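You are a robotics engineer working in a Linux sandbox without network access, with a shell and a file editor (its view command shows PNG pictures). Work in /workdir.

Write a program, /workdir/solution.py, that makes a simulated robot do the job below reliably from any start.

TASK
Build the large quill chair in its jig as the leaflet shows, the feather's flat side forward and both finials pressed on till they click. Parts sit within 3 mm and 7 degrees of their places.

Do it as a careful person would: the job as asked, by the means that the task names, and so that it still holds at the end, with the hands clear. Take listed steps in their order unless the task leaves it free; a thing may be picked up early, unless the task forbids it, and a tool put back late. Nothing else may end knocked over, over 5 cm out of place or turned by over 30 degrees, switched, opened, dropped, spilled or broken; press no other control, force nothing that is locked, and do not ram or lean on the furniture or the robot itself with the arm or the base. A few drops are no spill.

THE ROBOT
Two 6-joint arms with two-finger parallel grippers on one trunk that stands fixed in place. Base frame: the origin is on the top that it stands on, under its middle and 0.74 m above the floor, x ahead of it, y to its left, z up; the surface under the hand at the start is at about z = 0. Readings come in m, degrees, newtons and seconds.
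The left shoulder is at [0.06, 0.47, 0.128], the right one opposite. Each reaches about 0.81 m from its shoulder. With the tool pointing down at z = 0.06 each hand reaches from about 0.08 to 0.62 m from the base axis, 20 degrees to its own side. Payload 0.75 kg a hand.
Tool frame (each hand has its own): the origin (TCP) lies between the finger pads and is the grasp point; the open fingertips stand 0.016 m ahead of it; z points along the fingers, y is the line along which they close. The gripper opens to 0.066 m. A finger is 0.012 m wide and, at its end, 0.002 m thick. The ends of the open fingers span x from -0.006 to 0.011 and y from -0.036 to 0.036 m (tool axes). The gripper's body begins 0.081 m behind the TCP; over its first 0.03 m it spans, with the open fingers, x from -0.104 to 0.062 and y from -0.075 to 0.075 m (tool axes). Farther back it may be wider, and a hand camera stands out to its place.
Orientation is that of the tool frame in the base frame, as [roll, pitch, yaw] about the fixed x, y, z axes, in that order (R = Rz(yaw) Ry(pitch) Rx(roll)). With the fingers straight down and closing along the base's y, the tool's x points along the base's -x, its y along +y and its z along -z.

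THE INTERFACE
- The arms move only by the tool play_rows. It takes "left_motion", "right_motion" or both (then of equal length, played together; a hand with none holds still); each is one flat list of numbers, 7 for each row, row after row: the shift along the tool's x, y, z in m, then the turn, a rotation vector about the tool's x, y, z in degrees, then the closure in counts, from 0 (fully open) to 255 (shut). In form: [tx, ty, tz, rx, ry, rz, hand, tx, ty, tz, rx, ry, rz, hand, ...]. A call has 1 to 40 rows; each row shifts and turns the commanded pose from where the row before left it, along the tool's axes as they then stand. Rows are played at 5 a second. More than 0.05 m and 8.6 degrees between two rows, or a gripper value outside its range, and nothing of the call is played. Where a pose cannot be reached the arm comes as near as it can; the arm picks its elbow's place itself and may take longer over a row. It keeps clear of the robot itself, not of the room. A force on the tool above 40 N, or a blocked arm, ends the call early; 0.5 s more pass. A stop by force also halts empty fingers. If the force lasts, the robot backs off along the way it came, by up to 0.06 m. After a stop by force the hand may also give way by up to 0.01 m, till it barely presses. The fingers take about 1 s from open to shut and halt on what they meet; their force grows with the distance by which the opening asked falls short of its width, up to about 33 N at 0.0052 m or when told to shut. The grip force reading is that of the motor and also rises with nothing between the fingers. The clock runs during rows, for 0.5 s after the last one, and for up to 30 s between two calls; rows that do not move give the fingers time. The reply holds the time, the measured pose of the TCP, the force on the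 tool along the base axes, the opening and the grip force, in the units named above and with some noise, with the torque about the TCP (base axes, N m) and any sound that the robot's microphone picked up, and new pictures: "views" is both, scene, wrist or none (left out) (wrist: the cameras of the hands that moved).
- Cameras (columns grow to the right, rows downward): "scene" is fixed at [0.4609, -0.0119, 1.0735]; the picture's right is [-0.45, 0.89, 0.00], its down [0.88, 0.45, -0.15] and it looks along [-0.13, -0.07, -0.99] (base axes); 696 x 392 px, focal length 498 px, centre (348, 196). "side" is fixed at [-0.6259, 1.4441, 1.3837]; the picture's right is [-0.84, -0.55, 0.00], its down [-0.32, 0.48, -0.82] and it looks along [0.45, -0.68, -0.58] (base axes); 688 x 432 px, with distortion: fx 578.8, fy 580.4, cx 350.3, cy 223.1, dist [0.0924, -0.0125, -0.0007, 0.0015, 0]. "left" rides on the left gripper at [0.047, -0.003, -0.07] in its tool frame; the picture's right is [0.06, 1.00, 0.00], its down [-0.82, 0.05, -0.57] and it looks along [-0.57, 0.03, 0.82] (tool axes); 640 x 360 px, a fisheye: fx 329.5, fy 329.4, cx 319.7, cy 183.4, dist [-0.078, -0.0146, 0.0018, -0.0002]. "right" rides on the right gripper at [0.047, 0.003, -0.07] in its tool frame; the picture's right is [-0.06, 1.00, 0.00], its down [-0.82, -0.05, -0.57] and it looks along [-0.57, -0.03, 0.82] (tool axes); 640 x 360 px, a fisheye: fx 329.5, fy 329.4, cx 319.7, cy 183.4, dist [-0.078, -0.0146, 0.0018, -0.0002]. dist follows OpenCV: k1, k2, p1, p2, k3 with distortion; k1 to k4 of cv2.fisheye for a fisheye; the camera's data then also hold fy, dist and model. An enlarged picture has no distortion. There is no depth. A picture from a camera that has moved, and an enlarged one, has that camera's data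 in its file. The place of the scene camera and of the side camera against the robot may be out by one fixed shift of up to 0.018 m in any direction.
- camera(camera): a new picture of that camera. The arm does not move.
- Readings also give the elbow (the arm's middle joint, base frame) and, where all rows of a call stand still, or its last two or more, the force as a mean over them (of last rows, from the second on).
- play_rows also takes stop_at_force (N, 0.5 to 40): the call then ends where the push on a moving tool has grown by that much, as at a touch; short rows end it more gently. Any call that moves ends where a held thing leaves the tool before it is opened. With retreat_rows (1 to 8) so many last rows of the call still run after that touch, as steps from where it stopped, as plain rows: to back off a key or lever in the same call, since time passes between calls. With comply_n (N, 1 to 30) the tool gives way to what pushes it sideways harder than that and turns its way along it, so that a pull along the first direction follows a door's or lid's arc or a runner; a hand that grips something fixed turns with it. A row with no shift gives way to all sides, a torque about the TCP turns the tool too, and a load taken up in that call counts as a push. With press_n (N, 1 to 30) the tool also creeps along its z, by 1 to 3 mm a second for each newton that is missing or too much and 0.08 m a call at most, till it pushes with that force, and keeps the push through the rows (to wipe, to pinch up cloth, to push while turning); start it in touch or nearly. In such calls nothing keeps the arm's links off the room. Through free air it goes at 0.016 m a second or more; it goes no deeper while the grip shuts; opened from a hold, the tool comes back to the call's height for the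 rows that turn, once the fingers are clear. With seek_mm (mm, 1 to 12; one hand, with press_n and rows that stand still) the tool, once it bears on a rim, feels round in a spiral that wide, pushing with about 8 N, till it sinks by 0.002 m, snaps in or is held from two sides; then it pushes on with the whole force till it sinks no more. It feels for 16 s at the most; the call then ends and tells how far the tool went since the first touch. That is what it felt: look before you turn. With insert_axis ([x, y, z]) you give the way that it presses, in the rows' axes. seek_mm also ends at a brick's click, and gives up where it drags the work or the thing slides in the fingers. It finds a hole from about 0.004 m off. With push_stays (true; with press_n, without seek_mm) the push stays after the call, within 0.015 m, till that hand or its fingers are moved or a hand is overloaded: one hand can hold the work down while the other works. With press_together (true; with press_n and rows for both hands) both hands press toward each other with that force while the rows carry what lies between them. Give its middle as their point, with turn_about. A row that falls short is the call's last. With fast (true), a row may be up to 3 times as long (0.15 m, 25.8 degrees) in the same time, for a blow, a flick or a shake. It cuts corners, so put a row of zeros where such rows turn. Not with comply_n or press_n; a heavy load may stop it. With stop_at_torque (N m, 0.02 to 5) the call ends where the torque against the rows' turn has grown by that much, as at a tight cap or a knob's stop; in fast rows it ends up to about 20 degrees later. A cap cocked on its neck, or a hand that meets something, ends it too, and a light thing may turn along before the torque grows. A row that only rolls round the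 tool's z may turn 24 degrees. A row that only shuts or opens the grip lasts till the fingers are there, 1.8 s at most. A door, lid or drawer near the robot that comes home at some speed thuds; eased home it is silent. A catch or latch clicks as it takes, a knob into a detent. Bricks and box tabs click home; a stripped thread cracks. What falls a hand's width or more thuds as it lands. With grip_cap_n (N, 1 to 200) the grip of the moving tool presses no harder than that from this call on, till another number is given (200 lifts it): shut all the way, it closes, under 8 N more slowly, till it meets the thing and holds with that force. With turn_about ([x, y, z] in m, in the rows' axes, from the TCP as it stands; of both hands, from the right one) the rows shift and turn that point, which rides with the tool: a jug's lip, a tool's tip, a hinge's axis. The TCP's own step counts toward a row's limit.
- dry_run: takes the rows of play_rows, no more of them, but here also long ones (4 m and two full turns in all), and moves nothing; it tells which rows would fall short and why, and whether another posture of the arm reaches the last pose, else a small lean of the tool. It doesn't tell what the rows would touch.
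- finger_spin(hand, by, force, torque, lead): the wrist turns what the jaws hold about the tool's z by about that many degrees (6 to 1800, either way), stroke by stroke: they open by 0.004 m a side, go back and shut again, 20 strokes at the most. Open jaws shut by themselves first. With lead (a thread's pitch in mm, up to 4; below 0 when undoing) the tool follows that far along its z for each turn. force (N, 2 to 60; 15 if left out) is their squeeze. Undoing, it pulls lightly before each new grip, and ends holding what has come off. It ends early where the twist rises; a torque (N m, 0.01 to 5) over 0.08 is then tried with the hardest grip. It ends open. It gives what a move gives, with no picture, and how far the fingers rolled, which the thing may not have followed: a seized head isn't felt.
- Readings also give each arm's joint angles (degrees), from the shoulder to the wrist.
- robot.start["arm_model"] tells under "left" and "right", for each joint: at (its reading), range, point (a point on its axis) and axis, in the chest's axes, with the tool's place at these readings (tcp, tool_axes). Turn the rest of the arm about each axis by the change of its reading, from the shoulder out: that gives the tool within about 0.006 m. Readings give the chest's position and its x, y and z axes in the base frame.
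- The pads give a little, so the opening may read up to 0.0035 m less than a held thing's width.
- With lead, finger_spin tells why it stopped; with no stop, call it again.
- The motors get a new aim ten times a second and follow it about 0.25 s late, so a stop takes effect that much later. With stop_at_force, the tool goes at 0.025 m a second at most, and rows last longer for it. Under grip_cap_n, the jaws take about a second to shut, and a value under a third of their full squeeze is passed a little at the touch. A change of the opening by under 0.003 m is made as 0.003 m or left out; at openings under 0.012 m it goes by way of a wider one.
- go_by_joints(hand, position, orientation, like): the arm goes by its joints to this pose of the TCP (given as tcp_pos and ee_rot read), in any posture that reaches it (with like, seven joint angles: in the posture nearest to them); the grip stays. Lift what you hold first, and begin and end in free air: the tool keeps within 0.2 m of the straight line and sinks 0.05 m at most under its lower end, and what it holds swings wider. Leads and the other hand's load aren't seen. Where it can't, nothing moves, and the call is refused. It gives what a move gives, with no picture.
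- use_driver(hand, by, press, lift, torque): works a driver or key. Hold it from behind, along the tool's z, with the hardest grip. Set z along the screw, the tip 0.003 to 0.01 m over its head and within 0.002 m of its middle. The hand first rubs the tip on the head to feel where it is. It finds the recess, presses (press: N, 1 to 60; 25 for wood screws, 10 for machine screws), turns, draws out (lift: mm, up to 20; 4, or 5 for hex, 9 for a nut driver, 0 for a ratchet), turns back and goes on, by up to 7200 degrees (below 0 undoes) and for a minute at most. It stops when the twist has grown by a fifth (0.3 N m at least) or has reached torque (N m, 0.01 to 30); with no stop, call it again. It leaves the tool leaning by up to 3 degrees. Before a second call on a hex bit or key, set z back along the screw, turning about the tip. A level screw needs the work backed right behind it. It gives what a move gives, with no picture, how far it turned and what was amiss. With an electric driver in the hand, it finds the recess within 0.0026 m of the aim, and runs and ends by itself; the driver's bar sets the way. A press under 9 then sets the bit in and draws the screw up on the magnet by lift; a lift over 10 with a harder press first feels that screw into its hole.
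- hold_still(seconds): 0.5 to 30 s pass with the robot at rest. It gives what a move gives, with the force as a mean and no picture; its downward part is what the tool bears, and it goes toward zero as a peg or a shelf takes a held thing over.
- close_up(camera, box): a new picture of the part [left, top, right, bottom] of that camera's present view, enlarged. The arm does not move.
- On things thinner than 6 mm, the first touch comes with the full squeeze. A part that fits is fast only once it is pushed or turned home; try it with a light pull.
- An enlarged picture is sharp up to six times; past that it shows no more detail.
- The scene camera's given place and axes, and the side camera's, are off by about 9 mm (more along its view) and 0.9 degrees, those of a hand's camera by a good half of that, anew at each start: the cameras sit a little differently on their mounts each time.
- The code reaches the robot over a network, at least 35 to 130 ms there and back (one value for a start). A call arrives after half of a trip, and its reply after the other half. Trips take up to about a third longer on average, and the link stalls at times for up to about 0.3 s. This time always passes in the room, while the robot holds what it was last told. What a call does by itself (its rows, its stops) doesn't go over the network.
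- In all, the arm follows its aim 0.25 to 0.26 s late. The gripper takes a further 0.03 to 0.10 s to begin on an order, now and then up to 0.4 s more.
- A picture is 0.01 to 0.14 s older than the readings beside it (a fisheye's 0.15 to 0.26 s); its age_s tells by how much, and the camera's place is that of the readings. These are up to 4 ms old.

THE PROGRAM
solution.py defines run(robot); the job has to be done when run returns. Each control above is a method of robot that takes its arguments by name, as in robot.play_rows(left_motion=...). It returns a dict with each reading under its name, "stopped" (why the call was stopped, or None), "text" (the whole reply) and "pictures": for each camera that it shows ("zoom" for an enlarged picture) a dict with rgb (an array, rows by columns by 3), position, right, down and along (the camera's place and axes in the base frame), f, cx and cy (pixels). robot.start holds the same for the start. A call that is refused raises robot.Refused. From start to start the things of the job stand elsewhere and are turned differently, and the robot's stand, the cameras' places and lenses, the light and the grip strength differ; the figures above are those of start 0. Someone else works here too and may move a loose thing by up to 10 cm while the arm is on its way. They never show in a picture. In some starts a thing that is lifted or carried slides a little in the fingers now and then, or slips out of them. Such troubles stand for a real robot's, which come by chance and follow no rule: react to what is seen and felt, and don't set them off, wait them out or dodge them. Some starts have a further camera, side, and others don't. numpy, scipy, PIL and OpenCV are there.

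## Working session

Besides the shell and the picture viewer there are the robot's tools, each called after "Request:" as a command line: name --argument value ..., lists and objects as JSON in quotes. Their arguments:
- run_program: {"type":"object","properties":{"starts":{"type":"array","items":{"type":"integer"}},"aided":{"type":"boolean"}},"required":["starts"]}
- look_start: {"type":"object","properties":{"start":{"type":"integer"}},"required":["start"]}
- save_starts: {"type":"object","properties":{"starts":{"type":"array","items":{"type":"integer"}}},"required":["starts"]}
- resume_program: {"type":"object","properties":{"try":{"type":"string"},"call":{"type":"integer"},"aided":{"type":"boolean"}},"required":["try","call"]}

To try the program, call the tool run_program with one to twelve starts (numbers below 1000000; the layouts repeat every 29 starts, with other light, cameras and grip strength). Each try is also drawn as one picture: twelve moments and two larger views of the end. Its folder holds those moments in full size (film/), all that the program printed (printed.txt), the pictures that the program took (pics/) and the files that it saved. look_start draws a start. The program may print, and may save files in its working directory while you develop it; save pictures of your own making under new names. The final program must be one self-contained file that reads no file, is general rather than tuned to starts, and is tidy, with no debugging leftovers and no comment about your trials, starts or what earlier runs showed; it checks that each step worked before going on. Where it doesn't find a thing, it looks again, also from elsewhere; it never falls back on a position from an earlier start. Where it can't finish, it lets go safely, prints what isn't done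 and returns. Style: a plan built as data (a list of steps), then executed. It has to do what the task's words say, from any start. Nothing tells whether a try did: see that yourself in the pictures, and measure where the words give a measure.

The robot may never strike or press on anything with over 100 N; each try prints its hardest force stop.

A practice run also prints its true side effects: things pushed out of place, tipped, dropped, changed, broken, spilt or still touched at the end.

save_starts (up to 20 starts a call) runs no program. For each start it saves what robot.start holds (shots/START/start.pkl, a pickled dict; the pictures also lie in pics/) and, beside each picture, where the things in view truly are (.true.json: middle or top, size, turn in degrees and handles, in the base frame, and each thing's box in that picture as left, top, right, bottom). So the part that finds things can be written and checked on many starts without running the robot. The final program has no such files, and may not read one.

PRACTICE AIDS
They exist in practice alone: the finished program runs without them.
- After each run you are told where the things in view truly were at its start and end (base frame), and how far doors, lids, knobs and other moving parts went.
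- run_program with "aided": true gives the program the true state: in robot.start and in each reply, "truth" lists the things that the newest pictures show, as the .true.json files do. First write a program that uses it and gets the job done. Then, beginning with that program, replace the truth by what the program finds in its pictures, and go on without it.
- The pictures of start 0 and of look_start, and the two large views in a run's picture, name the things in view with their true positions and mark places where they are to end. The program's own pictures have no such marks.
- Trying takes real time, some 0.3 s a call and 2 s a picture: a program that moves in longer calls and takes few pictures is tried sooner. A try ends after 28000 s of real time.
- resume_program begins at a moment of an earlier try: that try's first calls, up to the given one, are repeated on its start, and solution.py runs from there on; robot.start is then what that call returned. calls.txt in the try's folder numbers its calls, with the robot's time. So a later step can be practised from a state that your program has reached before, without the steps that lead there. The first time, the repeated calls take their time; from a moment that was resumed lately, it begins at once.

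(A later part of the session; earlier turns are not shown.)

```bash
cd /workdir/dev; cat p3_see.py p4_parts.py
```

```text
# ---------------------------------------------------------------- seeing

class Body:
    """A thing with its believed pose: in the mat's frame, or in the camera's while it rides along."""

    def __init__(self, name, shape, place, cov=None, rides=False):
        self.name, self.shape, self.pose, self.cov, self.rides = name, shape, place, cov, rides
        self.seen = self.matched = 0

    def share(self):
        """The part of its edges that the latest fit found in the picture."""
        return self.matched / (self.seen + 2)


def sample(image, points):
    p = np.asarray(points, np.float32)
    rows = p.reshape(len(p), -1, 2)
    out = [cv2.remap(image, rows[i:i + 30000, :, 0], rows[i:i + 30000, :, 1], cv2.INTER_LINEAR,
                     borderMode=cv2.BORDER_REPLICATE) for i in range(0, len(rows), 30000)]
    return np.concatenate(out).reshape(p.shape[:-1] + image.shape[2:])


class View:
    """An undistorted picture, its gradients, and the believed pose of its camera."""

    def __init__(self, picture, place=np.eye(4), cov=spread(1, 1)):
        self.f, self.centre = picture["f"], np.array([picture["cx"], picture["cy"]]) - 0.5
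        self.rgb = np.asarray(picture["rgb"], np.float32)
        self.size = np.array(self.rgb.shape[1::-1])
        self.given = camera_of(picture)
        self.pose, self.cov, self.zoom = place, cov, max(1.0, self.f / 420) ** 0.55
        self.smooth = cv2.GaussianBlur(self.rgb, (0, 0), 1.0)
        r, g, b = cv2.split(self.smooth)
        mixed = cv2.merge([(r + g + b) / 3, 1.2 * (r - g), 0.5 * (g - b)])
        self.grey = np.ascontiguousarray(mixed[..., 0])
        self.gx, self.gy = (cv2.Sobel(mixed, cv2.CV_32F, i, 1 - i, scale=1 / 8) for i in (1, 0))
        self.noise = float(np.percentile(np.sqrt((self.gx ** 2 + self.gy ** 2).sum(2)), 35)) + 0.05
        self.blocked = np.zeros(self.rgb.shape[:2], np.uint8)
        self.maps = {}

    def project(self, points):
        return points[..., :2] / np.maximum(points[..., 2:], 1.0) * self.f + self.centre

    def inside(self, uv, border=4):
        return ((uv > border) & (uv < self.size - 1 - border)).all(-1)

    def covered(self, points):
        """The share of the points (camera's frame) that lie outside the picture or behind the fingers."""
        u, v = np.clip(self.project(points) + 1.5, 0, self.size + 1).astype(int).T
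        return float(np.pad(self.blocked, 1, constant_values=1)[v, u].mean())

    def silhouette(self, points):
        """A mask of the convex outline of points in the camera's frame."""
        mask, uv = np.zeros_like(self.blocked), np.clip(self.project(points[points[:, 2] > 10]), -2e4, 2e4)
        return cv2.fillConvexPoly(mask, cv2.convexHull(uv.astype(np.int32)), 1) if len(uv) > 2 else mask

    def relative(self, body):
        return body.pose if body.rides else inv(self.pose) @ body.pose

    def edges(self, body, others, spacing=6.0):
        """The body's visible edge points (own frame) with their directions and line widths."""
        to_cam = self.relative(body)
        p, t, ridge, start, ok = body.shape.outline(inv(to_cam)[:3, 3])
        c = apply(to_cam, p)
        uv = self.project(c)
        length = np.linalg.norm(self.project(apply(to_cam, p + t)) - uv, axis=1)
        run = np.floor(np.cumsum(np.minimum(length, spacing) / (spacing * (1 + ridge))))
        ok = ok & (c[:, 2] > 15) & self.inside(uv) & (np.diff(run, prepend=0) > 0)
        keep = np.flatnonzero(ok)
        keep = keep[self.blocked[uv[keep, 1].astype(int), uv[keep, 0].astype(int)] == 0]
        for other in others:
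            if len(keep):
                back = inv(self.relative(other))
                skin = -0.5 if body.name == "mat" and other is not body else Shape.SKIN
                keep = keep[~other.shape.hides(apply(back @ to_cam, start[keep]), back[:3, 3], skin)]
        return p[keep], t[keep], ridge[keep], keep

    def response(self, uv, normal, width, reach):
        """How much the picture looks like an edge (or a thin pale line) along each normal."""
        steps = np.arange(-reach - 1, reach + 2)
        along = np.c_[-normal[:, 1], normal[:, 0]]
        line = uv[:, None] + steps[:, None] * normal[:, None]
        out = np.zeros(line.shape[:2])
        k = width == 0
        if k.any():
            gx, gy = (sum(sample(g, line[k] + s * along[k, None]) for s in (-2, 0, 2)) / 3
                      for g in (self.gx, self.gy))
            nx, ny = normal[k, 0, None, None], normal[k, 1, None, None]
            out[k] = (np.linalg.norm(gx * nx + gy * ny, axis=2)
                      - 0.7 * np.linalg.norm(gy * nx - gx * ny, axis=2))
        k = ~k
        if k.any():
            side = (width[k, None] * normal[k])[:, None]
            a, mid, b = (sum(sample(self.grey, line[k] + o * side + s * along[k, None])
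                             for s in (-6, -3, 0, 3, 6)) / 5 for o in (-1, 0, 1))
            out[k] = 0.9 * (mid - (a + b) / 2 - 0.4 * np.abs(a - b))
        return np.maximum(out, 0)

    def match(self, body, marks, reach):
        """For each edge point: its normal, the nearest good edge in the picture, and its weight."""
        p, t, ridge = marks[:3]
        to_cam = self.relative(body)
        c = apply(to_cam, p)
        uv = self.project(c)
        along = unit(self.project(apply(to_cam, p + 0.2 * t)) - uv)
        normal = np.c_[along[:, 1], -along[:, 0]]
        width = np.where(ridge > 0, np.maximum(2.5, 1.3 * self.f / np.maximum(c[:, 2], 15)), 0)
        g = self.response(uv, normal, width, reach)
        mid = g[:, 1:-1]
        floor = 1.5 * self.noise + 0.006 * sample(self.grey, uv[:, None])
        strength = mid ** 2 / (mid ** 2 + (1.5 * floor) ** 2) * (mid > 0.7 * floor)
        steps = np.arange(-reach, reach + 1)
        score = strength * (mid / (mid.max(1, keepdims=True) + 1e-6)) ** 0.3
        score = score * ((mid >= g[:, :-2]) & (mid > g[:, 2:])) * np.exp(-(steps / (reach + 0.5)) ** 2)
        best, rows = score.argmax(1), np.arange(len(p))
        a, b, c = g[rows, best], g[rows, best + 1], g[rows, best + 2]
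        shift = steps[best] + np.clip(0.5 * (a - c) / np.minimum(a - 2 * b + c, -1e-6), -0.5, 0.5)
        return normal, uv + shift[:, None] * normal, strength[rows, best] * (score[rows, best] > 0)

    def slopes(self, body, p, normal, found):
        """Each point's distance from its edge, and how that changes with the camera and the body."""
        to_cam = self.relative(body)
        c = apply(to_cam, p)
        z = np.maximum(c[:, 2:], 15)
        g = np.c_[normal, -(normal * c[:, :2] / z).sum(1)] * self.f / z
        own = g @ to_cam[:3, :3]
        miss = ((found - self.project(c)) * normal).sum(1)
        return miss, -np.c_[g, np.cross(c, g)] * (not body.rides), np.c_[own, np.cross(p, own)]


def fit(views, bodies, used, free, reaches=(9, 6, 4, 2)):
    """Move the views' common camera and the free bodies, within their beliefs, till the used
    bodies' edges lie on those in the pictures."""
    items = [views[0]] + list(free)
    priors = [(item.pose.copy(), np.linalg.inv(item.cov)) for item in items]
    n = 6 * len(items)
    for reach in reaches:
        pairs = []
        for view in views if reach < 9 else views[:1]:
            view.pose = views[0].pose
            for body in used:
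                marks = view.edges(body, bodies)
                if len(marks[0]):
                    pairs.append((view, body, marks[0], *view.match(body, marks, int(reach * view.zoom))))
        for _ in range(4):
            h, g = np.zeros((n, n)), np.zeros(n)
            for k, (item, (start, info)) in enumerate(zip(items, priors)):
                span = slice(6 * k, 6 * k + 6)
                h[span, span] = info
                g[span] = -info @ to_twist(inv(start) @ item.pose)
            for body in used:
                body.seen = body.matched = 0
            for view, body, p, normal, found, strength in pairs:
                view.pose = views[0].pose
                miss, by_camera, by_body = view.slopes(body, p, normal, found)
                j = np.zeros((len(p), n))
                j[:, :6] = by_camera
                if body in free:
                    k = items.index(body)
                    j[:, 6 * k:6 * k + 6] = by_body
                off = miss / view.zoom
                w = strength / (1 + (off / (0.45 * reach)) ** 2) ** 2 / ((1.2 + 0.1 * reach) * view.zoom) ** 2
                h += j.T @ (j * w[:, None])
                g += j.T @ (w * miss)
                body.seen += len(p)
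                body.matched += float(np.sum(np.minimum(2 * strength, 1) / (1 + (off / 1.3) ** 4)))
            step = np.linalg.solve(h, g)
            for k, item in enumerate(items):
                item.pose = item.pose @ from_twist(step[6 * k:6 * k + 6])
    cov = np.linalg.inv(h)
    for k, item in enumerate(items):
        item.cov = cov[6 * k:6 * k + 6, 6 * k:6 * k + 6]
    for view in views:
        view.pose = views[0].pose


def edge_maps(view, blur):
    """Per edge direction, how much more of such an edge lies near each pixel than is usual around it."""
    if blur not in view.maps:
        floor = 2.5 * view.noise + 0.012 * view.grey
        disc = cv2.getStructuringElement(cv2.MORPH_ELLIPSE, (2 * blur + 1,) * 2)
        maps = []
        for a in np.arange(8) * np.pi / 8:
            c, s = np.float32(np.cos(a)), np.float32(np.sin(a))
            g = np.maximum(np.sqrt(((c * view.gx + s * view.gy) ** 2).sum(2))
                           - 1.2 * np.sqrt(((c * view.gy - s * view.gx) ** 2).sum(2)), 0)
            g = cv2.GaussianBlur(cv2.dilate(g / (g + 2 * floor), disc), (0, 0), 0.5 * blur + 0.3)
            maps.append(np.pad(g - 0.7 * cv2.blur(g, (10 * blur + 11,) * 2), 1))
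        view.maps[blur] = np.array(maps)
    return view.maps[blur]


def rate(view, p, t, places, blur, masked=True):
    """The mean edge evidence for the points p with directions t at each of many poses in the camera's frame."""
    maps, scores = edge_maps(view, blur), []
    for i in range(0, len(places), 2000):
        m = places[i:i + 2000].astype(np.float32)
        c = p.astype(np.float32) @ m[:, :3, :3].transpose(0, 2, 1) + m[:, None, :3, 3]
        d = t.astype(np.float32) @ m[:, :3, :3].transpose(0, 2, 1)
        z = np.maximum(c[..., 2], 1)
        x, y = c[..., 0] / z, c[..., 1] / z
        turn = np.arctan2(d[..., 0] - x * d[..., 2], y * d[..., 2] - d[..., 1])
        u, v = (np.clip(k * view.f + o + 1.5, 0, n + 1).astype(int) for k, o, n in zip((x, y), view.centre, view.size))
        value = maps[np.rint(turn * 8 / np.pi).astype(int) % 8, v, u]
        if masked:
            value = value * (np.pad(view.blocked, 1)[v, u] == 0)
        scores.append(value.mean(1))
    return np.concatenate(scores)


def grid(*axes):
    return np.stack(np.meshgrid(*axes, indexing="ij"), -1).reshape(-1, len(axes))


def from_twists(v):
    t = np.tile(np.eye(4), (len(v), 1, 1))
    t[:, :3, :3], t[:, :3, 3] = Rotation.from_rotvec(v[:, 3:]).as_matrix(), v[:, :3]
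    return t


def peaks(scores, where, apart, count):
    """The best few places that differ from each other by more than apart in some coordinate."""
    scores, best = scores.copy(), []
    while len(best) < count and scores.max() > -1:
        best.append(int(scores.argmax()))
        scores[(np.abs(where - where[best[-1]]) <= apart).all(1)] = -9
    return best


def swivel(view, bodies, used, angle):
    """Camera poses, turned by up to the angle, from which the used bodies fit the picture best."""
    p, t = [], []
    for body in used:
        a, b, ridge, _ = view.edges(body, bodies, 8)
        to_cam = view.relative(body)
        p.append(apply(to_cam, a[ridge == 0]))
        t.append(b[ridge == 0] @ to_cam[:3, :3].T)
    p, t = np.vstack(p), np.vstack(t)
    if len(p) < 20:
        return []
    thin = slice(None, None, len(p) // 300 + 1)
    step = max(angle / 11, 3 / view.f)
    side = np.arange(-angle, angle + 1e-6, step)
    turns = grid(side, side, side[::2])
    moves = from_twists(np.c_[0 * turns, turns])
    scores = rate(view, p[thin], t[thin], moves, int(np.clip(step * view.f * 0.7, 2, 8)))
    return [view.pose @ inv(moves[k]) for k in peaks(scores, turns, 3.1 * step, 3)]


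def finger_section(back):
    """The corners of one finger's cross-section, so far behind its tip, for a shut gripper."""
    return [(x, y, 16 - back) for x in (-1.4 - 0.363 * back, 8.8 + 0.195 * back)
            for y in (0.1 * back, 1.5 + 0.457 * back)]


def both_fingers(points, width):
    return [(np.array(points, float) + (0, width / 2, 0)) * (1, side, 1) for side in (1, -1)]


def block_fingers(view, eye, width):
    """Mark the part of the picture that the fingers cover."""
    view.blocked[:] = 0
    for piece in (finger_section(0) + finger_section(64), grid((-26, 28), (7, 34), (-42, -62))):
        for corners in both_fingers(piece, width):
            uv = np.clip(view.project(apply(inv(eye), corners)), -2e4, 2e4)
            cv2.fillConvexPoly(view.blocked, cv2.convexHull(uv.astype(np.int32)), 1)
    view.blocked = cv2.dilate(view.blocked, np.ones((2 * int(2 + view.f / 200) + 1,) * 2))


def sight_fingers(views, mount, width):
    """The camera's true pose in the tool's frame, from the dark outlines of the open fingers."""
    tip, root, shape = finger_section(0), finger_section(40), Shape(1.0)
    for a, b, c, d, e in both_fingers([root[0], tip[0], tip[2], tip[3], root[3]], width):
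        shape.line(a, b), shape.line(b, c), shape.line(d, e)
    steps = np.arange(-14, 14.1, 1.0)
    places = inv(mount) @ from_twists(grid(steps, steps, steps, [0], [0], [0]))
    p, t = shape.samples[::5, :3], shape.samples[::5, 3:6]
    a, b = (views[0].project(x @ places[:, :3, :3].transpose(0, 2, 1) + places[:, None, :3, 3]) for x in (p, p + t))
    normal = unit(b - a)[..., ::-1] * (4, -4) * np.sign(p[:, 1:2])
    light = np.mean([np.log(view.grey + 8) for view in views], 0)
    contrast = np.clip(sample(light, a + normal) - sample(light, a - normal), -0.8, 0.8).mean(1)
    fingers = Body("fingers", shape, places[np.abs(contrast).argmax()], spread(3, 0.6), rides=True)
    for view in views:
        fit([view], [], [fingers], [fingers], (6, 4, 2))
    return inv(fingers.pose), fingers.share()


# ---------------------------------------------------------------- the kit
# The mat's frame: origin under its middle on the table, x away from the robot, y to the left.
# A part's frame: origin in its underside, z up and x to the chair's back as it is built in.

MAT = 10.0
LEG_HOLES = [(27, -32), (-27, -32), (27, 32), (-27, 32)]
POST_HOLES = [(42, 36), (42, -36)]


def board_shape():
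    s = Shape(2.0)
    s.box((-160, -400, -20), (160, 400, MAT), edges=False)
    corners = [(x * 159.7, y * 399.7, MAT + 0.25) for x, y in ((1, 1), (1, -1), (-1, -1), (-1, 1))]
    for a, b in zip(corners, np.roll(corners, 1, 0)):
        s.line(a, b)
    for x in np.arange(-150, 151, 50) - 0.4:
        s.line((x, -395, MAT + 0.25), (x, 395, MAT + 0.25), ridge=1)
    for y in np.arange(-350, 351, 50) - 0.4:
        s.line((-155, y, MAT + 0.25), (155, y, MAT + 0.25), ridge=1)
    s.box((81, 136, MAT + 0.25), (109, 320, 28))
    s.box((91, -288, MAT + 0.25), (119, -136, 22))
    for front, back, sides in ((-66, 46, (259, 331)), (-60, 40, (143, 187)), (-48, 38, (-190, -150))):
        for y in sides:
            s.box((front, y - 3.95, MAT + 0.25), (back, y + 3.95, 18))
    return s


def room_shape():
    """The table, the walls, the shelf, the leaning leaflet and the cloths beside the mat."""
    s = Shape()
    s.box((-900, -1200, -99), (900, 1200, 0), edges=False)
    s.box((330, -1200, 0), (900, 1200, 900), edges=False)
    s.box((120, -1200, 560), (900, 1200, 900), edges=False)
    for z in range(0, 290, 20):
        s.box((182 + 0.48 * z, -220, z), (330, 305, z + 20), edges=False)
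    s.box((-150, 470, 0), (40, 640, 65), edges=False)
    s.box((-60, -580, 0), (160, -490, 30), edges=False)
    return s


def part_shape(kind):
    s = Shape(0.5)
    if kind == "jig":
        s.box((-55, -60, 0.25), (55, 60, 26))
        for x, y in LEG_HOLES:
            s.hole(x, y, 26, 5.92, 4.74)
    elif kind == "leg":
        s.drum(1, 32.5, 4.48, rims=(0,))
        s.drum(32.5, 35, 7), s.drum(35, 78, 4.48), s.drum(78, 86, 3, rims=(0,)), s.circle((0, 0, 87), 2)
    elif kind == "post":
        s.drum(1, 9, 3, rims=(0,)), s.drum(9, 12, 6.32), s.drum(14, 25.5, 4.48, rims=(0,))
        s.rod((0, 0, 11), (0, 0, 14), 4.8, edges=False)
        s.drum(25.5, 28, 7), s.drum(28, 113, 4.48), s.drum(113, 132, 3, rims=(0,)), s.circle((0, 0, 133), 2)
    elif kind == "stretcher":
        for x, y in LEG_HOLES:
            s.drum(0, 9, 8.87, at=(x, y)), s.hole(x, y, 9, 6.3, 4.84)
        for k in (1, -1):
            s.rod((27 * k, -24, 4.5), (27 * k, 24, 4.5), 4), s.rod((-19, 32 * k, 4.5), (19, 32 * k, 4.5), 4)
    elif kind == "seat":
        s.frame((-41, -48, 0), (51, 48, 10)), s.frame((-22, -22, 0), (22, 22, 10))
        for lo, hi in (((-41, -48), (-22, 48)), ((22, -48), (51, 48)), ((-41, -48), (51, -22)), ((-41, 22), (51, 48))):
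            s.box((*lo, 0), (*hi, 10), edges=False)
        for x, y in LEG_HOLES + POST_HOLES:
            s.hole(x, y, 10, 4.2, 3.25)
    elif kind == "pad":
        s.box((-21.2, -21.2, 0), (21.2, 21.2, 7))
        s.box((-26, -22.5, 9.5), (26, 22.5, 14.5), edges=False)
        s.box((-22.5, -26, 9.5), (22.5, 26, 14.5), edges=False)
        s.box((-22.5, -22.5, 6), (22.5, 22.5, 18), edges=False)
        corners = 22.5 * np.array([(1, 1), (1, -1), (-1, -1), (-1, 1)])
        for a, b in zip(corners, np.roll(corners, 1, 0)):
            s.rod((*a, 9.5), (*b, 9.5), 3.5), s.rod((*a, 14.5), (*b, 14.5), 3.5), s.rod((*a, 9.5), (*a, 14.5), 3.5)
    elif kind == "rail":
        s.box((-8, -46, 0), (8, 46, 9))
        s.hole(0, 0, 9, 4.4, 3.25), s.hole(0, 36, 9, 5.95, 4.8), s.hole(0, -36, 9, 5.95, 4.8)
    elif kind == "crest":
        s.box((-6.5, -46, 0), (6.5, 46, 12))
        s.box((-5, -26, 11), (5, 26, 15), edges=False), s.box((-5, -17, 11), (5, 17, 20), edges=False)
        s.hole(0, 36, 12, 4.1, 3.25), s.hole(0, -36, 12, 4.1, 3.25)
    elif kind == "feather":
        s.drum(1, 9, 3, rims=(0,)), s.drum(9, 23, 4.95, rims=(0,))
        s.box((-0.6, -11, 40), (0.6, 15, 78), edges=False)
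    elif kind == "finial":
        s.drum(0, 8, 6.44), s.circle((0, 0, 0), 4.1)
        s.balls.append((np.array([0, 0, 12.8]), 7.43))
    return s


# Per kind: how often it looks the same in one turn about z; its colour against the mat's (log of red to
# green, of green to blue and of brightness) with the leeway; and where it may be gripped (point,
# direction of the gripped stretch in degrees, width, leans of the tool in degrees).
IVORY, MAPLE = ((0.28, 0.13, 0.2), (0.12, 0.12, 0.8)), ((0.29, 0.19, 0.35), (0.1, 0.1, 0.6))
WALNUT, BRASS = ((0.51, 0.2, -0.6), (0.1, 0.12, 0.6)), ((0.42, 0.85, -0.6), (0.2, 0.3, 0.9))
RED = (1.05, -0.1, -0.45), (0.35, 0.25, 0.8)
FLAT, STEEP = range(-40, 51, 10), range(20, 51, 5)
KINDS = {
    "jig": (2, WALNUT, []),
    "leg": (24, IVORY, [((0, 0, z), 0, 9, STEEP) for z in (49, 56, 63)]),
    "post": (24, IVORY, [((0, 0, z), 0, 9, STEEP) for z in (42, 49, 56)]),
    "stretcher": (2, IVORY, [((0, y, 4.5), 0, 8, FLAT) for y in (32, -32)]
                  + [((x, 0, 4.5), 90, 8, FLAT) for x in (27, -27)]),
    "seat": (1, MAPLE, [((x, 0, 6), a, w, FLAT) for x, w in ((-31.5, 19), (36.5, 29)) for a in (90, -90)]
             + [((0, y, 6), a, 26, FLAT) for y in (35, -35) for a in (0, 180)]),
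    "pad": (4, RED, [((0, 0, 13), 0, 52, FLAT)]),
    "rail": (2, MAPLE, [((0, y, 5), 90, 16, FLAT) for y in (0, -14)]),
    "crest": (2, WALNUT, [((0, 0, 8), 90, 13, FLAT)]),
    "feather": (1, BRASS, [((0, 0, 20), a, 10, range(30, 61, 5)) for a in range(-30, 31, 10)]),
    "finial": (24, BRASS, [((0, 0, 12.6), 0, 15, range(-90, 91, 10))]),
}


class Part(Body):
    """A part of the kit; its pose is None while it is not known."""

    def __init__(self, kind, place=None, cov=None):
        super().__init__(kind, part_shape(kind), place, cov)
        self.turns, self.colour, self.handles = KINDS[kind]
        self.built, self.anchor = False, None
        points = np.vstack([self.shape.outline(500 * eye)[0] for eye in (X, Y, Z)]
                           + [grid(*np.linspace(lo, hi, 5).T) for lo, hi in self.shape.boxes])
        self.hull = points[np.unique(np.rint(points / 5), axis=0, return_index=True)[1]]
        lo, hi = points.min(0), points.max(0)
        self.middle = (lo + hi) / 2
        self.radius = np.linalg.norm(self.hull - self.middle, axis=1).max()
        inner = self.middle + grid(*[np.arange(-(n // 3), n // 3 + 1) * 1.5 for n in hi - lo])
        inner = inner[self.shape.gap(inner) < -3.1]
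        if kind in ("stretcher", "feather"):
            inner = inner[np.abs(inner[:, :2]).min(1) < 16] if kind == "stretcher" else inner[inner[:, 2] < 23]
        self.cores = inner[np.random.default_rng(0).permutation(len(inner))[:24]]

    def centre(self):
        return apply(self.pose, self.middle)

    def twins(self, place):
        """The poses that cannot be told from this one."""
        return [place @ flat(0, 0, 0, 2 * np.pi * k / self.turns) for k in range(self.turns)]

    def rests(self):
        """The ways in which it may lie, as poses with its middle over the origin."""
        tilt, height = {"finial": (85, 6.5), "leg": (89, 6), "post": (91, 7), "feather": (90, 5)}.get(self.name, (0, 0))
        lying = rot(Y, tilt * DEG)
        return [pose((0, 0, height) - lying @ self.middle * (1, 1, 0), lying)]
```

```bash
cd /workdir/dev; cat p5_bench.py
```

```text
# ---------------------------------------------------------------- the bench: what is where

# Where each hand's camera looks at first: x, y on its own side, distance, turn and lean.
SURVEY = [(0, 130, 300, 20, 0), (-40, 320, 280, 0, -20), (130, 320, 280, -15, -20), (90, 60, 280, 20, -15),
          (-20, 130, 190, -30, 25), (0, 180, 200, 60, 5)]


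def find_mat(pictures):
    """The mat's pose in the robot's base frame, roughly, from the green area in the pictures."""
    cell = 5.0
    ground = grid(np.arange(0, 800, cell), np.arange(-750, 750, cell), [MAT])
    votes = np.zeros(len(ground), np.float32)
    for picture in pictures:
        view = View(picture)
        uv = view.project(apply(inv(view.given), ground))
        r, g, b = sample(view.smooth, uv[:, None])[:, 0].T + 4
        bright = view.inside(uv) & (r + g + b > np.median(view.grey))
        votes += bright * ((g > 1.06 * r) * (g < 1.75 * r) * 1.0 - 0.6 * (r > 1.15 * g) * (g > 1.2 * b))
    best = (-np.inf,)
    for yaw in np.arange(-20, 21, 1.0) * DEG:
        x, y, _ = np.abs(grid(*[np.arange(-90, 91) * cell] * 2, [0]) @ rot(Z, yaw)).T
        sheet = ((x < 160) & (y < 400)).reshape(181, 181).astype(np.float32)
        score = cv2.filter2D(votes.reshape(160, 300), -1, sheet, borderType=cv2.BORDER_CONSTANT).ravel()
        score[np.abs(ground[:, 1]) > 300] = -np.inf
        best = max(best, (score.max(), yaw, score.argmax()))
    return flat(*ground[best[2], :2], 0, best[1])


def pointing(point, heading=0.0, lean=0.0):
    """A tool pose whose fingers lean from straight down toward a heading, the camera below them."""
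    return pose(point, rot(Z, heading) @ rot(Y, -lean) @ np.diag([-1.0, 1, -1]))


@functools.lru_cache(None)
def hand_balls(width):
    """Balls (centres and radii, in the tool's frame) that cover the hand with a margin."""
    balls = []
    for back in (0, 3, 6, 10, 14, 19, 24, 30, 36, 43, 50, 57, 64):
        a, b, c, d = np.array(finger_section(back))
        ring = np.vstack([np.linspace(a, c, 3 + back // 12), np.linspace(b, d, 3 + back // 12)])
        balls += [np.c_[side, np.full(len(ring), 0.8 + 0.06 * back)] for side in both_fingers(ring, width)]
    for xs, ys, zs, radius in (((-28, -14, 0, 14, 28), np.linspace(-68, 68, 11), (-88, -104), 13),
                               ((-97, -80, -63, -46), (-21, -7, 7, 21), (-88, -104), 13),
                               ((-85, -55), (0,), (-125,), 30), ((48,), (-8, 8), (-72, -90), 19),
                               ((0,), (0,), (-140, -170, -200), 45)):
        points = grid(xs, ys, zs)
        balls.append(np.c_[points, np.full(len(points), radius)])
    for side in both_fingers(grid((-18, 1, 20), (14, 28), (-55, -70)), width):
        balls.append(np.c_[side, np.full(len(side), 11)])
    return np.vstack(balls)


class Bench:
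    """The arms, the believed poses of all things, and looking and travelling among them."""

    SLACK = spread((0.1, 0.1, 0.03), 0.2)

    def __init__(self, robot):
        self.robot = robot
        self.arms = [Arm(robot, "left"), Arm(robot, "right")]
        self.mat = Body("mat", board_shape(), np.eye(4))
        self.room = Body("room", room_shape(), np.eye(4))
        self.jig = Part("jig", flat(-35, 0, MAT), spread((1.5, 1.5, 0.05), (0.05, 0.05, 1)))
        racked = ([("leg", 95, y, MAT) for y in (300, 252, 204, 156)]
                  + [("post", 105, -156, 13), ("post", 105, -268, 13), ("feather", 105, -212, 13)])
        self.parts = [Part(kind, flat(*at), spread(0.3, 0.5)) for kind, *at in racked]
        self.album = []
        self.parts += [Part(kind) for kind in ("stretcher", "seat", "pad", "rail", "crest", "finial", "finial")]

    def standing(self):
        """The parts whose places are known and which no hand holds."""
        return [p for p in [self.jig] + self.parts if p.pose is not None and not p.rides]

    # ------------------------------------------------------------ moving among things

    def clearance(self, arm, tool, width, load=None, ignore=()):
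        """The least distance from the hand, and from a load's points in its frame, to anything else."""
        balls = hand_balls(2 * round(width / 2))
        if load is not None:
            balls = np.vstack([balls, np.c_[load, np.ones(len(load))]])
        points, radii = apply(tool, balls[:, :3]), balls[:, 3]
        least = self.room.shape.gap(points[::2] if points[:, 2].min() > 60 else points)
        least = (least - (radii[::2] if points[:, 2].min() > 60 else radii)).min()
        low = points[:, 2] - radii < 60
        if low.any():
            least = min(least, (self.mat.shape.gap(points[low]) - radii[low]).min())
        for part in self.standing():
            near = np.linalg.norm(points - part.centre(), axis=1) - radii < part.radius + min(least, 30)
            if near.any() and part not in ignore:
                least = min(least, (part.shape.gap(apply(inv(part.pose), points[near])) - radii[near]).min())
        return least

    def travel(self, arm, goal):
        """Go to the goal's joint angles by a way that keeps clear of everything."""
        load = apply(arm.eye @ arm.held.pose, arm.held.hull) if arm.held else None

        def room_at(q):
            tool = arm.tool(q)
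            return tool[:3, 3], self.clearance(arm, tool, arm.width, load)

        def clear(a, b):
            count = 2 + int(np.abs(b - a) @ (550, 550, 450, 200, 220, 80) / 14)
            for q in np.linspace(a, b, count)[np.argsort(np.abs(np.linspace(-1, 1, count)))]:
                at, room = room_at(q)
                if room < min([16] + [r - 1.5 + 0.12 * norm(at - p) for p, r in ends]):
                    return False
            return True

        def raised(q):
            tool = arm.tool(q)
            ways = [arm.reach(pose((0, 0, up)) @ tool) for up in (50, 110, 190)]
            ways += [arm.reach(tool @ pose((0, 0, -70)))]
            ways += [q - np.array([0, up, 0, 0, -up, 0]) * DEG for up in (12, 25, 40)]
            return [q] + [w for w in ways if arm.allows(w) and clear(q, w)]

        if not arm.allows(goal):
            raise Trouble(f"the {arm.hand} arm does not reach")
        ends = [room_at(arm.q), room_at(goal)]
        if clear(arm.q, goal):
            return arm.follow([goal])
        pairs = list(itertools.product(raised(arm.q), raised(goal)))
        pairs.sort(key=lambda p: norm(p[0] - arm.q) + norm(p[1] - p[0]) + norm(goal - p[1]))
        for middle in (None, np.array([(arm.q[0] + goal[0]) / 2, -0.45, 1.7, 0, 1.3, (arm.q[5] + goal[5]) / 2])):
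            for a, b in pairs:
                way = [a, b] if middle is None else [a, middle, b]
                if all(clear(u, v) for u, v in zip(way, way[1:])):
                    return arm.follow(way + [goal])
        raise Trouble(f"no clear way for the {arm.hand} arm")

    def rest_pose(self, arm):
        return arm.solve(pointing(arm.shoulder * (1, 0.95, 0) + (210, 0, 270), -0.1 * arm.side))

    def make_way(self, arm):
        """Send the other arm back to its own side."""
        for other in self.arms:
            if other is not arm and np.abs(other.q - self.rest_pose(other)).max() > 0.1:
                self.travel(other, self.rest_pose(other))

    def gaze(self, arm, point, distance, turn=0.0, lean=0.0):
        """Bring the camera to look at a point from a distance, near the given turn and lean; False if it can't."""
        out = apply(arm.stand, arm.shoulder)
        heading = np.arctan2(point[1] - out[1], point[0] - out[0]) + turn * DEG
        changes = sorted(grid((0, 25, -25, 50, -50, 90, -90), (0, 10, -10, 20, 30, 45), (0, 40, 90)),
                         key=lambda c: np.abs(c) @ (0.5, 1, 0.7))
        for more_turn, more_lean, back in changes:
            tool = pointing((0, 0, 0), heading + more_turn * DEG, (lean + more_lean) * DEG)
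            camera = tool @ arm.eye
            tool[:3, 3] = point - camera[:3, 3] - (distance + back) * camera[:3, :3] @ unit((0, -0.22, 1))
            q = arm.reach(tool)
            if arm.allows(q) and strain(q) < 3 and self.clearance(arm, tool, 66) > 12:
                self.make_way(arm)
                self.travel(arm, q)
                if arm.closure:
                    arm.grip(66)
                return True
        return False

    # ------------------------------------------------------------ looking

    def shoot(self, arm, spots=()):
        """A wide picture and enlarged ones of spots (point, radius)."""
        pictures = [arm.picture()]
        for point, radius in spots:
            c = apply(inv(arm.camera()), point)
            if c[2] > 20:
                pictures.append(arm.picture(c, int(np.clip(700 * radius / norm(c), 100, 260))))
        views = [View(picture) for picture in pictures]
        for view in views:
            block_fingers(view, arm.eye, arm.width)
        return views

    def look(self, arm, spots=(), doubted=(), touching=False):
        """Take pictures and learn from them where the hand is."""
        for _ in range(2):
            views = self.shoot(arm, spots)
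            if self.register(arm, views, doubted, touching):
                break
        return views

    def in_sight(self, view, arm):
        things = []
        for part in self.standing():
            c = apply(inv(view.pose), part.centre())
            if c[2] > -part.radius and np.abs(c[:2]).max() < 0.8 * c[2] + 1.3 * part.radius:
                things.append(part)
        return [self.mat] + things + ([arm.held] if arm.held else [])

    def register(self, arm, views, doubted=(), touching=False):
        """Fit the camera and all things in sight but the doubted ones; learn the arm's errors from it."""
        view = views[0]
        q = arm.solve(view.given @ inv(arm.mount))
        view.pose, j = arm.predict(q, True)
        view.cov = 2 * (j @ arm.error_cov @ j.T + arm.MISFIT) + touching * spread(2, 0.5)
        bodies = self.in_sight(view, arm)
        used = [b for b in bodies if b not in doubted and not b.rides]
        lost = len(arm.sights) < 5
        if lost:
            view.pose = self.lock_on(view, bodies, used, 0.1 if arm.sights else 0.3)
        guess, info = view.pose, np.linalg.inv(view.cov)
        before = [(part, part.pose, part.cov) for part in used[1:]]
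        for part in used[1:]:
            part.cov = part.cov + self.SLACK
        fit(views, bodies, used, used[1:], (14, 9, 6, 4, 3, 2) if touching else (9, 6, 4, 3, 2))
        for part, place, cov in before:
            if part.seen < 15 or part.share() < 0.45:
                part.pose, part.cov = place, cov
        seen, matched = (sum(getattr(b, k) for b in used) for k in ("seen", "matched"))
        if matched > (0.62 if lost else 0.4) * seen + 20:
            if not touching:
                arm.learn(q, view.pose, np.linalg.inv(view.cov) - info, info @ to_twist(inv(guess) @ view.pose))
                arm.last_sight = (q, to_twist(inv(arm.predict(q)) @ view.pose))
            return True
        for view in views:
            view.pose = arm.camera(q)
        return False

    def lock_on(self, view, bodies, used, angle):
        """The camera's pose while the arm's errors are still little known."""
        cov, best = view.cov, (0, view.pose)
        for shift in ((0, 0, 0), (0, 0, 0), (25, 0, 0), (-25, 0, 0), (0, 25, 0), (0, -25, 0)):
            view.pose = best[1] @ pose(shift)
            for place in [view.pose] + swivel(view, bodies, used, angle):
                view.pose, view.cov = place, spread(25, 4)
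                fit([view], bodies, used, [], (14, 11, 8, 5, 3))
                share = sum(b.matched for b in used) / (sum(b.seen for b in used) + 50)
                best = max(best, (share, view.pose), key=lambda b: b[0])
            if best[0] > 0.72:
                break
            angle = 0.12
        view.cov = cov
        return best[1]

    def measure(self, arm, views, part, starts, cov, wide=False):
        """Fit a part from each of several starting poses, the camera fixed; keep the best fit."""
        view, results = views[0], []
        place, certainty = view.pose, view.cov
        bodies = [b for b in self.in_sight(view, arm) if b is not part] + [part]
        for k, start in enumerate(starts):
            part.pose, part.cov, view.cov = start, cov, spread(0.01, 0.002)
            fit(views, bodies, [part], [part], (9, 6, 4, 3, 2) if k or wide else (6, 4, 3, 2))
            results.append((part.matched - 0.35 * part.seen + 3 * (k == 0), part.pose, part.cov, part.seen, part.matched))
            view.pose = place
        view.cov = certainty
        _, part.pose, part.cov, part.seen, part.matched = max(results, key=lambda r: r[0])
        return part.share()

    def likely(self, arm, view, part, moves, apart):
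        """The part's pose, and those few of the moved poses that suit the picture best."""
        bodies = [b for b in self.in_sight(view, arm) if b is not part] + [part]
        p, t, _, _ = view.edges(part, bodies, 5)
        if len(p) < 8:
            return [part.pose]
        places = moves @ part.pose
        thin = slice(None, None, len(p) // 150 + 1)
        scores = rate(view, p[thin], t[thin], places if part.rides else inv(view.pose) @ places, 2)
        where = (places @ np.c_[part.hull[[0, len(part.hull) // 2, -1]], np.ones(3)].T).reshape(len(places), -1)
        return [part.pose] + [places[k] for k in peaks(scores, where, apart, 3)]

    # ------------------------------------------------------------ finding loose parts

    def likeness(self, arm, view, part):
        """How much each pixel has the part's colour; the mat serves as the measure for the light."""
        r, g, b = cv2.split(np.log(cv2.blur(view.smooth, (3, 3)) + 4))
        tones = cv2.merge([r - g, g - b, (r + g + b) / 3])
        c = apply(inv(view.pose), grid(np.arange(-150, 151, 6.0), np.arange(-390, 391, 6.0), [MAT]))
        u, v = view.project(c[view.inside(view.project(c)) & (c[:, 2] > 20)]).astype(int).T
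        mat = tones[v, u][view.blocked[v, u] == 0]
        if len(mat) > 500 or len(mat) > 50 and arm.white is None:
            arm.white = np.median(mat[mat[:, 0] <= np.percentile(mat[:, 0], 50)], 0)
        tone, leeway = part.colour
        like = np.exp(-0.5 * (((tones - arm.white - tone) / leeway) ** 2).sum(2)).astype(np.float32)
        taken = view.blocked.copy()
        solids = [grid(*box.T) for box in self.mat.shape.boxes[1:3]]
        solids += [apply(p.pose, p.hull) for p in self.in_sight(view, arm)[1:] if p is not part and not p.rides]
        for points in solids:
            taken |= view.silhouette(apply(inv(view.pose), points))
        return np.where(taken, np.minimum(like, 0.2), like).astype(np.float32)

    def ground(self, part):
        """Points on which a loose part may lie."""
        ground = grid(np.arange(-300, 270, 3.0), np.arange(-560, 560, 3.0), [0])
        ground[(np.abs(ground[:, :2]) < (160, 400)).all(1), 2] = MAT
        ground = ground[self.room.shape.gap(ground + (0, 0, 14)) > -4]
        if part.name in ("stretcher", "seat", "rail", "crest"):
            battens = Shape()
            battens.boxes = self.mat.shape.boxes[3:]
            ground[battens.gap(ground) < 36, 2] = 16
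        for other in self.standing():
            if other is not part:
                near = np.flatnonzero(np.linalg.norm(ground - other.centre(), axis=1) < other.radius + 30)
                taken = other.shape.gap(apply(inv(other.pose), ground[near] + (0, 0, 7))) < 6
                ground = np.delete(ground, near[taken], 0)
        return ground

    def spot(self, arm, views, part, ground):
        """Search the pictures of one look for a loose part; returns how well the best place fits, and that place."""
        view = views[0]
        like, to_cam, found = self.likeness(arm, view, part), inv(view.pose), []
        padded = np.pad(like, 1, constant_values=0.2)

        def colour(points):
            u, v = np.moveaxis(np.clip(view.project(apply(to_cam, points)) + 1.5, 0, view.size + 1).astype(int), -1, 0)
            return padded[v, u].mean(-1)

        c = apply(to_cam, ground)
        ground = ground[view.inside(view.project(c), 5) & (c[:, 2] < 480) & (c[:, 2] > 30)]
        period = 2 * np.pi / (part.turns if part.turns < 24 else 1)
        for rest in part.rests():
            for yaw in np.linspace(0, period, int(period * max(part.radius, 14) / 5), endpoint=False):
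                lying = flat(0, 0, 0, yaw) @ rest
                cores, spots = apply(lying, part.cores), ground
                for count, least in ((4, 0.2), (24, 0.35)):
                    spots = spots[colour(spots[:, None] + cores[:count]) > least]
                if not len(spots):
                    continue
                places = np.tile(lying, (len(spots), 1, 1))
                places[:, :3, 3] += spots
                for count, keep in ((24, 100), (140, 5)):
                    eye = inv(to_cam @ places[0])[:3, 3]
                    p, t, _, start, ok = part.shape.outline(eye)
                    thin = np.flatnonzero(ok)[::len(p) // (2 * count) + 1]
                    thin = thin[~part.shape.hides(start[thin], eye)]
                    scores = rate(view, p[thin], t[thin], to_cam @ places, 3)
                    scores += 0.15 * colour(part.cores @ places[:, :3, :3].transpose(0, 2, 1) + places[:, None, :3, 3])
                    order = np.argsort(-scores)[:keep]
                    places, scores = places[order], scores[order]
                found += zip(scores, places)
        if not found:
            return 0, None

        def judge(place):
            share = self.measure(arm, views, part, [place], self.lying_doubt(part), wide=True)
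            points = apply(to_cam @ part.pose, part.hull)
            inner, size = view.silhouette(points), max(1, int(1.5 * view.f / max(points[:, 2].mean(), 30)))
            ring = cv2.dilate(inner, np.ones((6 * size + 1,) * 2)) > cv2.dilate(inner, np.ones((2 * size + 1,) * 2))
            contrast = colour(apply(part.pose, part.cores)) - 0.8 * like[ring].sum() / (ring.sum() + 1)
            return share * (1 - view.covered(points)) * min(1.0, 2 * max(contrast, 0)) ** 0.5, part.pose

        scores, places = np.array([f[0] for f in found]), np.array([f[1] for f in found])
        where, known = places[:, :3, :3] @ part.middle + places[:, :3, 3], (part.pose, part.cov)
        best = max((judge(places[k]) for k in peaks(scores, where, 8, 3)), key=lambda b: b[0])
        if best[0] > 0.2:
            middle, count = pose(apply(best[1], part.middle)), {"seat": 4, "finial": 8}.get(part.name, 1)
            turned = [middle @ flat(0, 0, 0, 2 * np.pi * k / count) @ inv(middle) for k in range(count)]
            best = max([best] + [judge(judge(turn @ best[1])[1]) for turn in turned], key=lambda b: b[0])
        part.pose, part.cov = known
        return best

    def lying_doubt(self, part):
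        if part.name in ("stretcher", "seat", "rail", "crest", "pad"):
            return spread((4, 4, 4), (4, 4, 6))
        return spread((1.0, 4, 4), (12, 2, 0.1))

    def survey(self):
        """Find the mat, learn each arm's errors and look over the kit."""
        for arm in self.arms:
            arm.jump(self.rest_pose(arm))
        overviews = [self.robot.camera(camera="scene")["pictures"]["scene"]]
        for arm in self.arms:
            pictures = []
            for y, turn in ((300, 0.6), (230, -0.5)):
                arm.follow([arm.solve(pointing((270, y * arm.side, 290), turn * arm.side, -0.2))])
                pictures.append(arm.picture())
            overviews += pictures
            arm.eye, share = sight_fingers([View(p) for p in pictures], arm.mount, arm.width)
            if share < 0.4:
                raise Trouble(f"the {arm.hand} camera does not make out the fingers")
        stand = inv(find_mat(overviews))
        for arm in self.arms:
            arm.stand = stand
        for arm in self.arms:
            self.scan(arm, 0)
            if len(arm.sights) < 4:
                raise Trouble(f"the {arm.hand} camera does not make out the mat")

    def scan(self, arm, shift):
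        """Look over the arm's side of the bench and put the pictures in the album."""
        failed = []
        for x, y, distance, turn, lean in SURVEY:
            point = np.array([x - 60 * shift, (y + 70 * shift) * arm.side, MAT])
            if self.gaze(arm, point, distance, (turn + 35 * shift) * arm.side, lean):
                views = self.shoot(arm)
                (self.album if self.register(arm, views) else failed).append((arm, views[0]))
        self.album += [(arm, view) for _, view in failed if self.register(arm, [view])]


def strain(q):
    """How awkward a posture is."""
    waist, _, elbow, roll, pitch, spin = q / DEG
    return ((roll / 70) ** 2 + (spin / 130) ** 2 + (max(0, 72 - elbow) / 22) ** 2 + (max(0, elbow - 140) / 25) ** 2
            + (max(0, 32 - pitch) / 14) ** 2 + (max(0, pitch - 105) / 14) ** 2)
```

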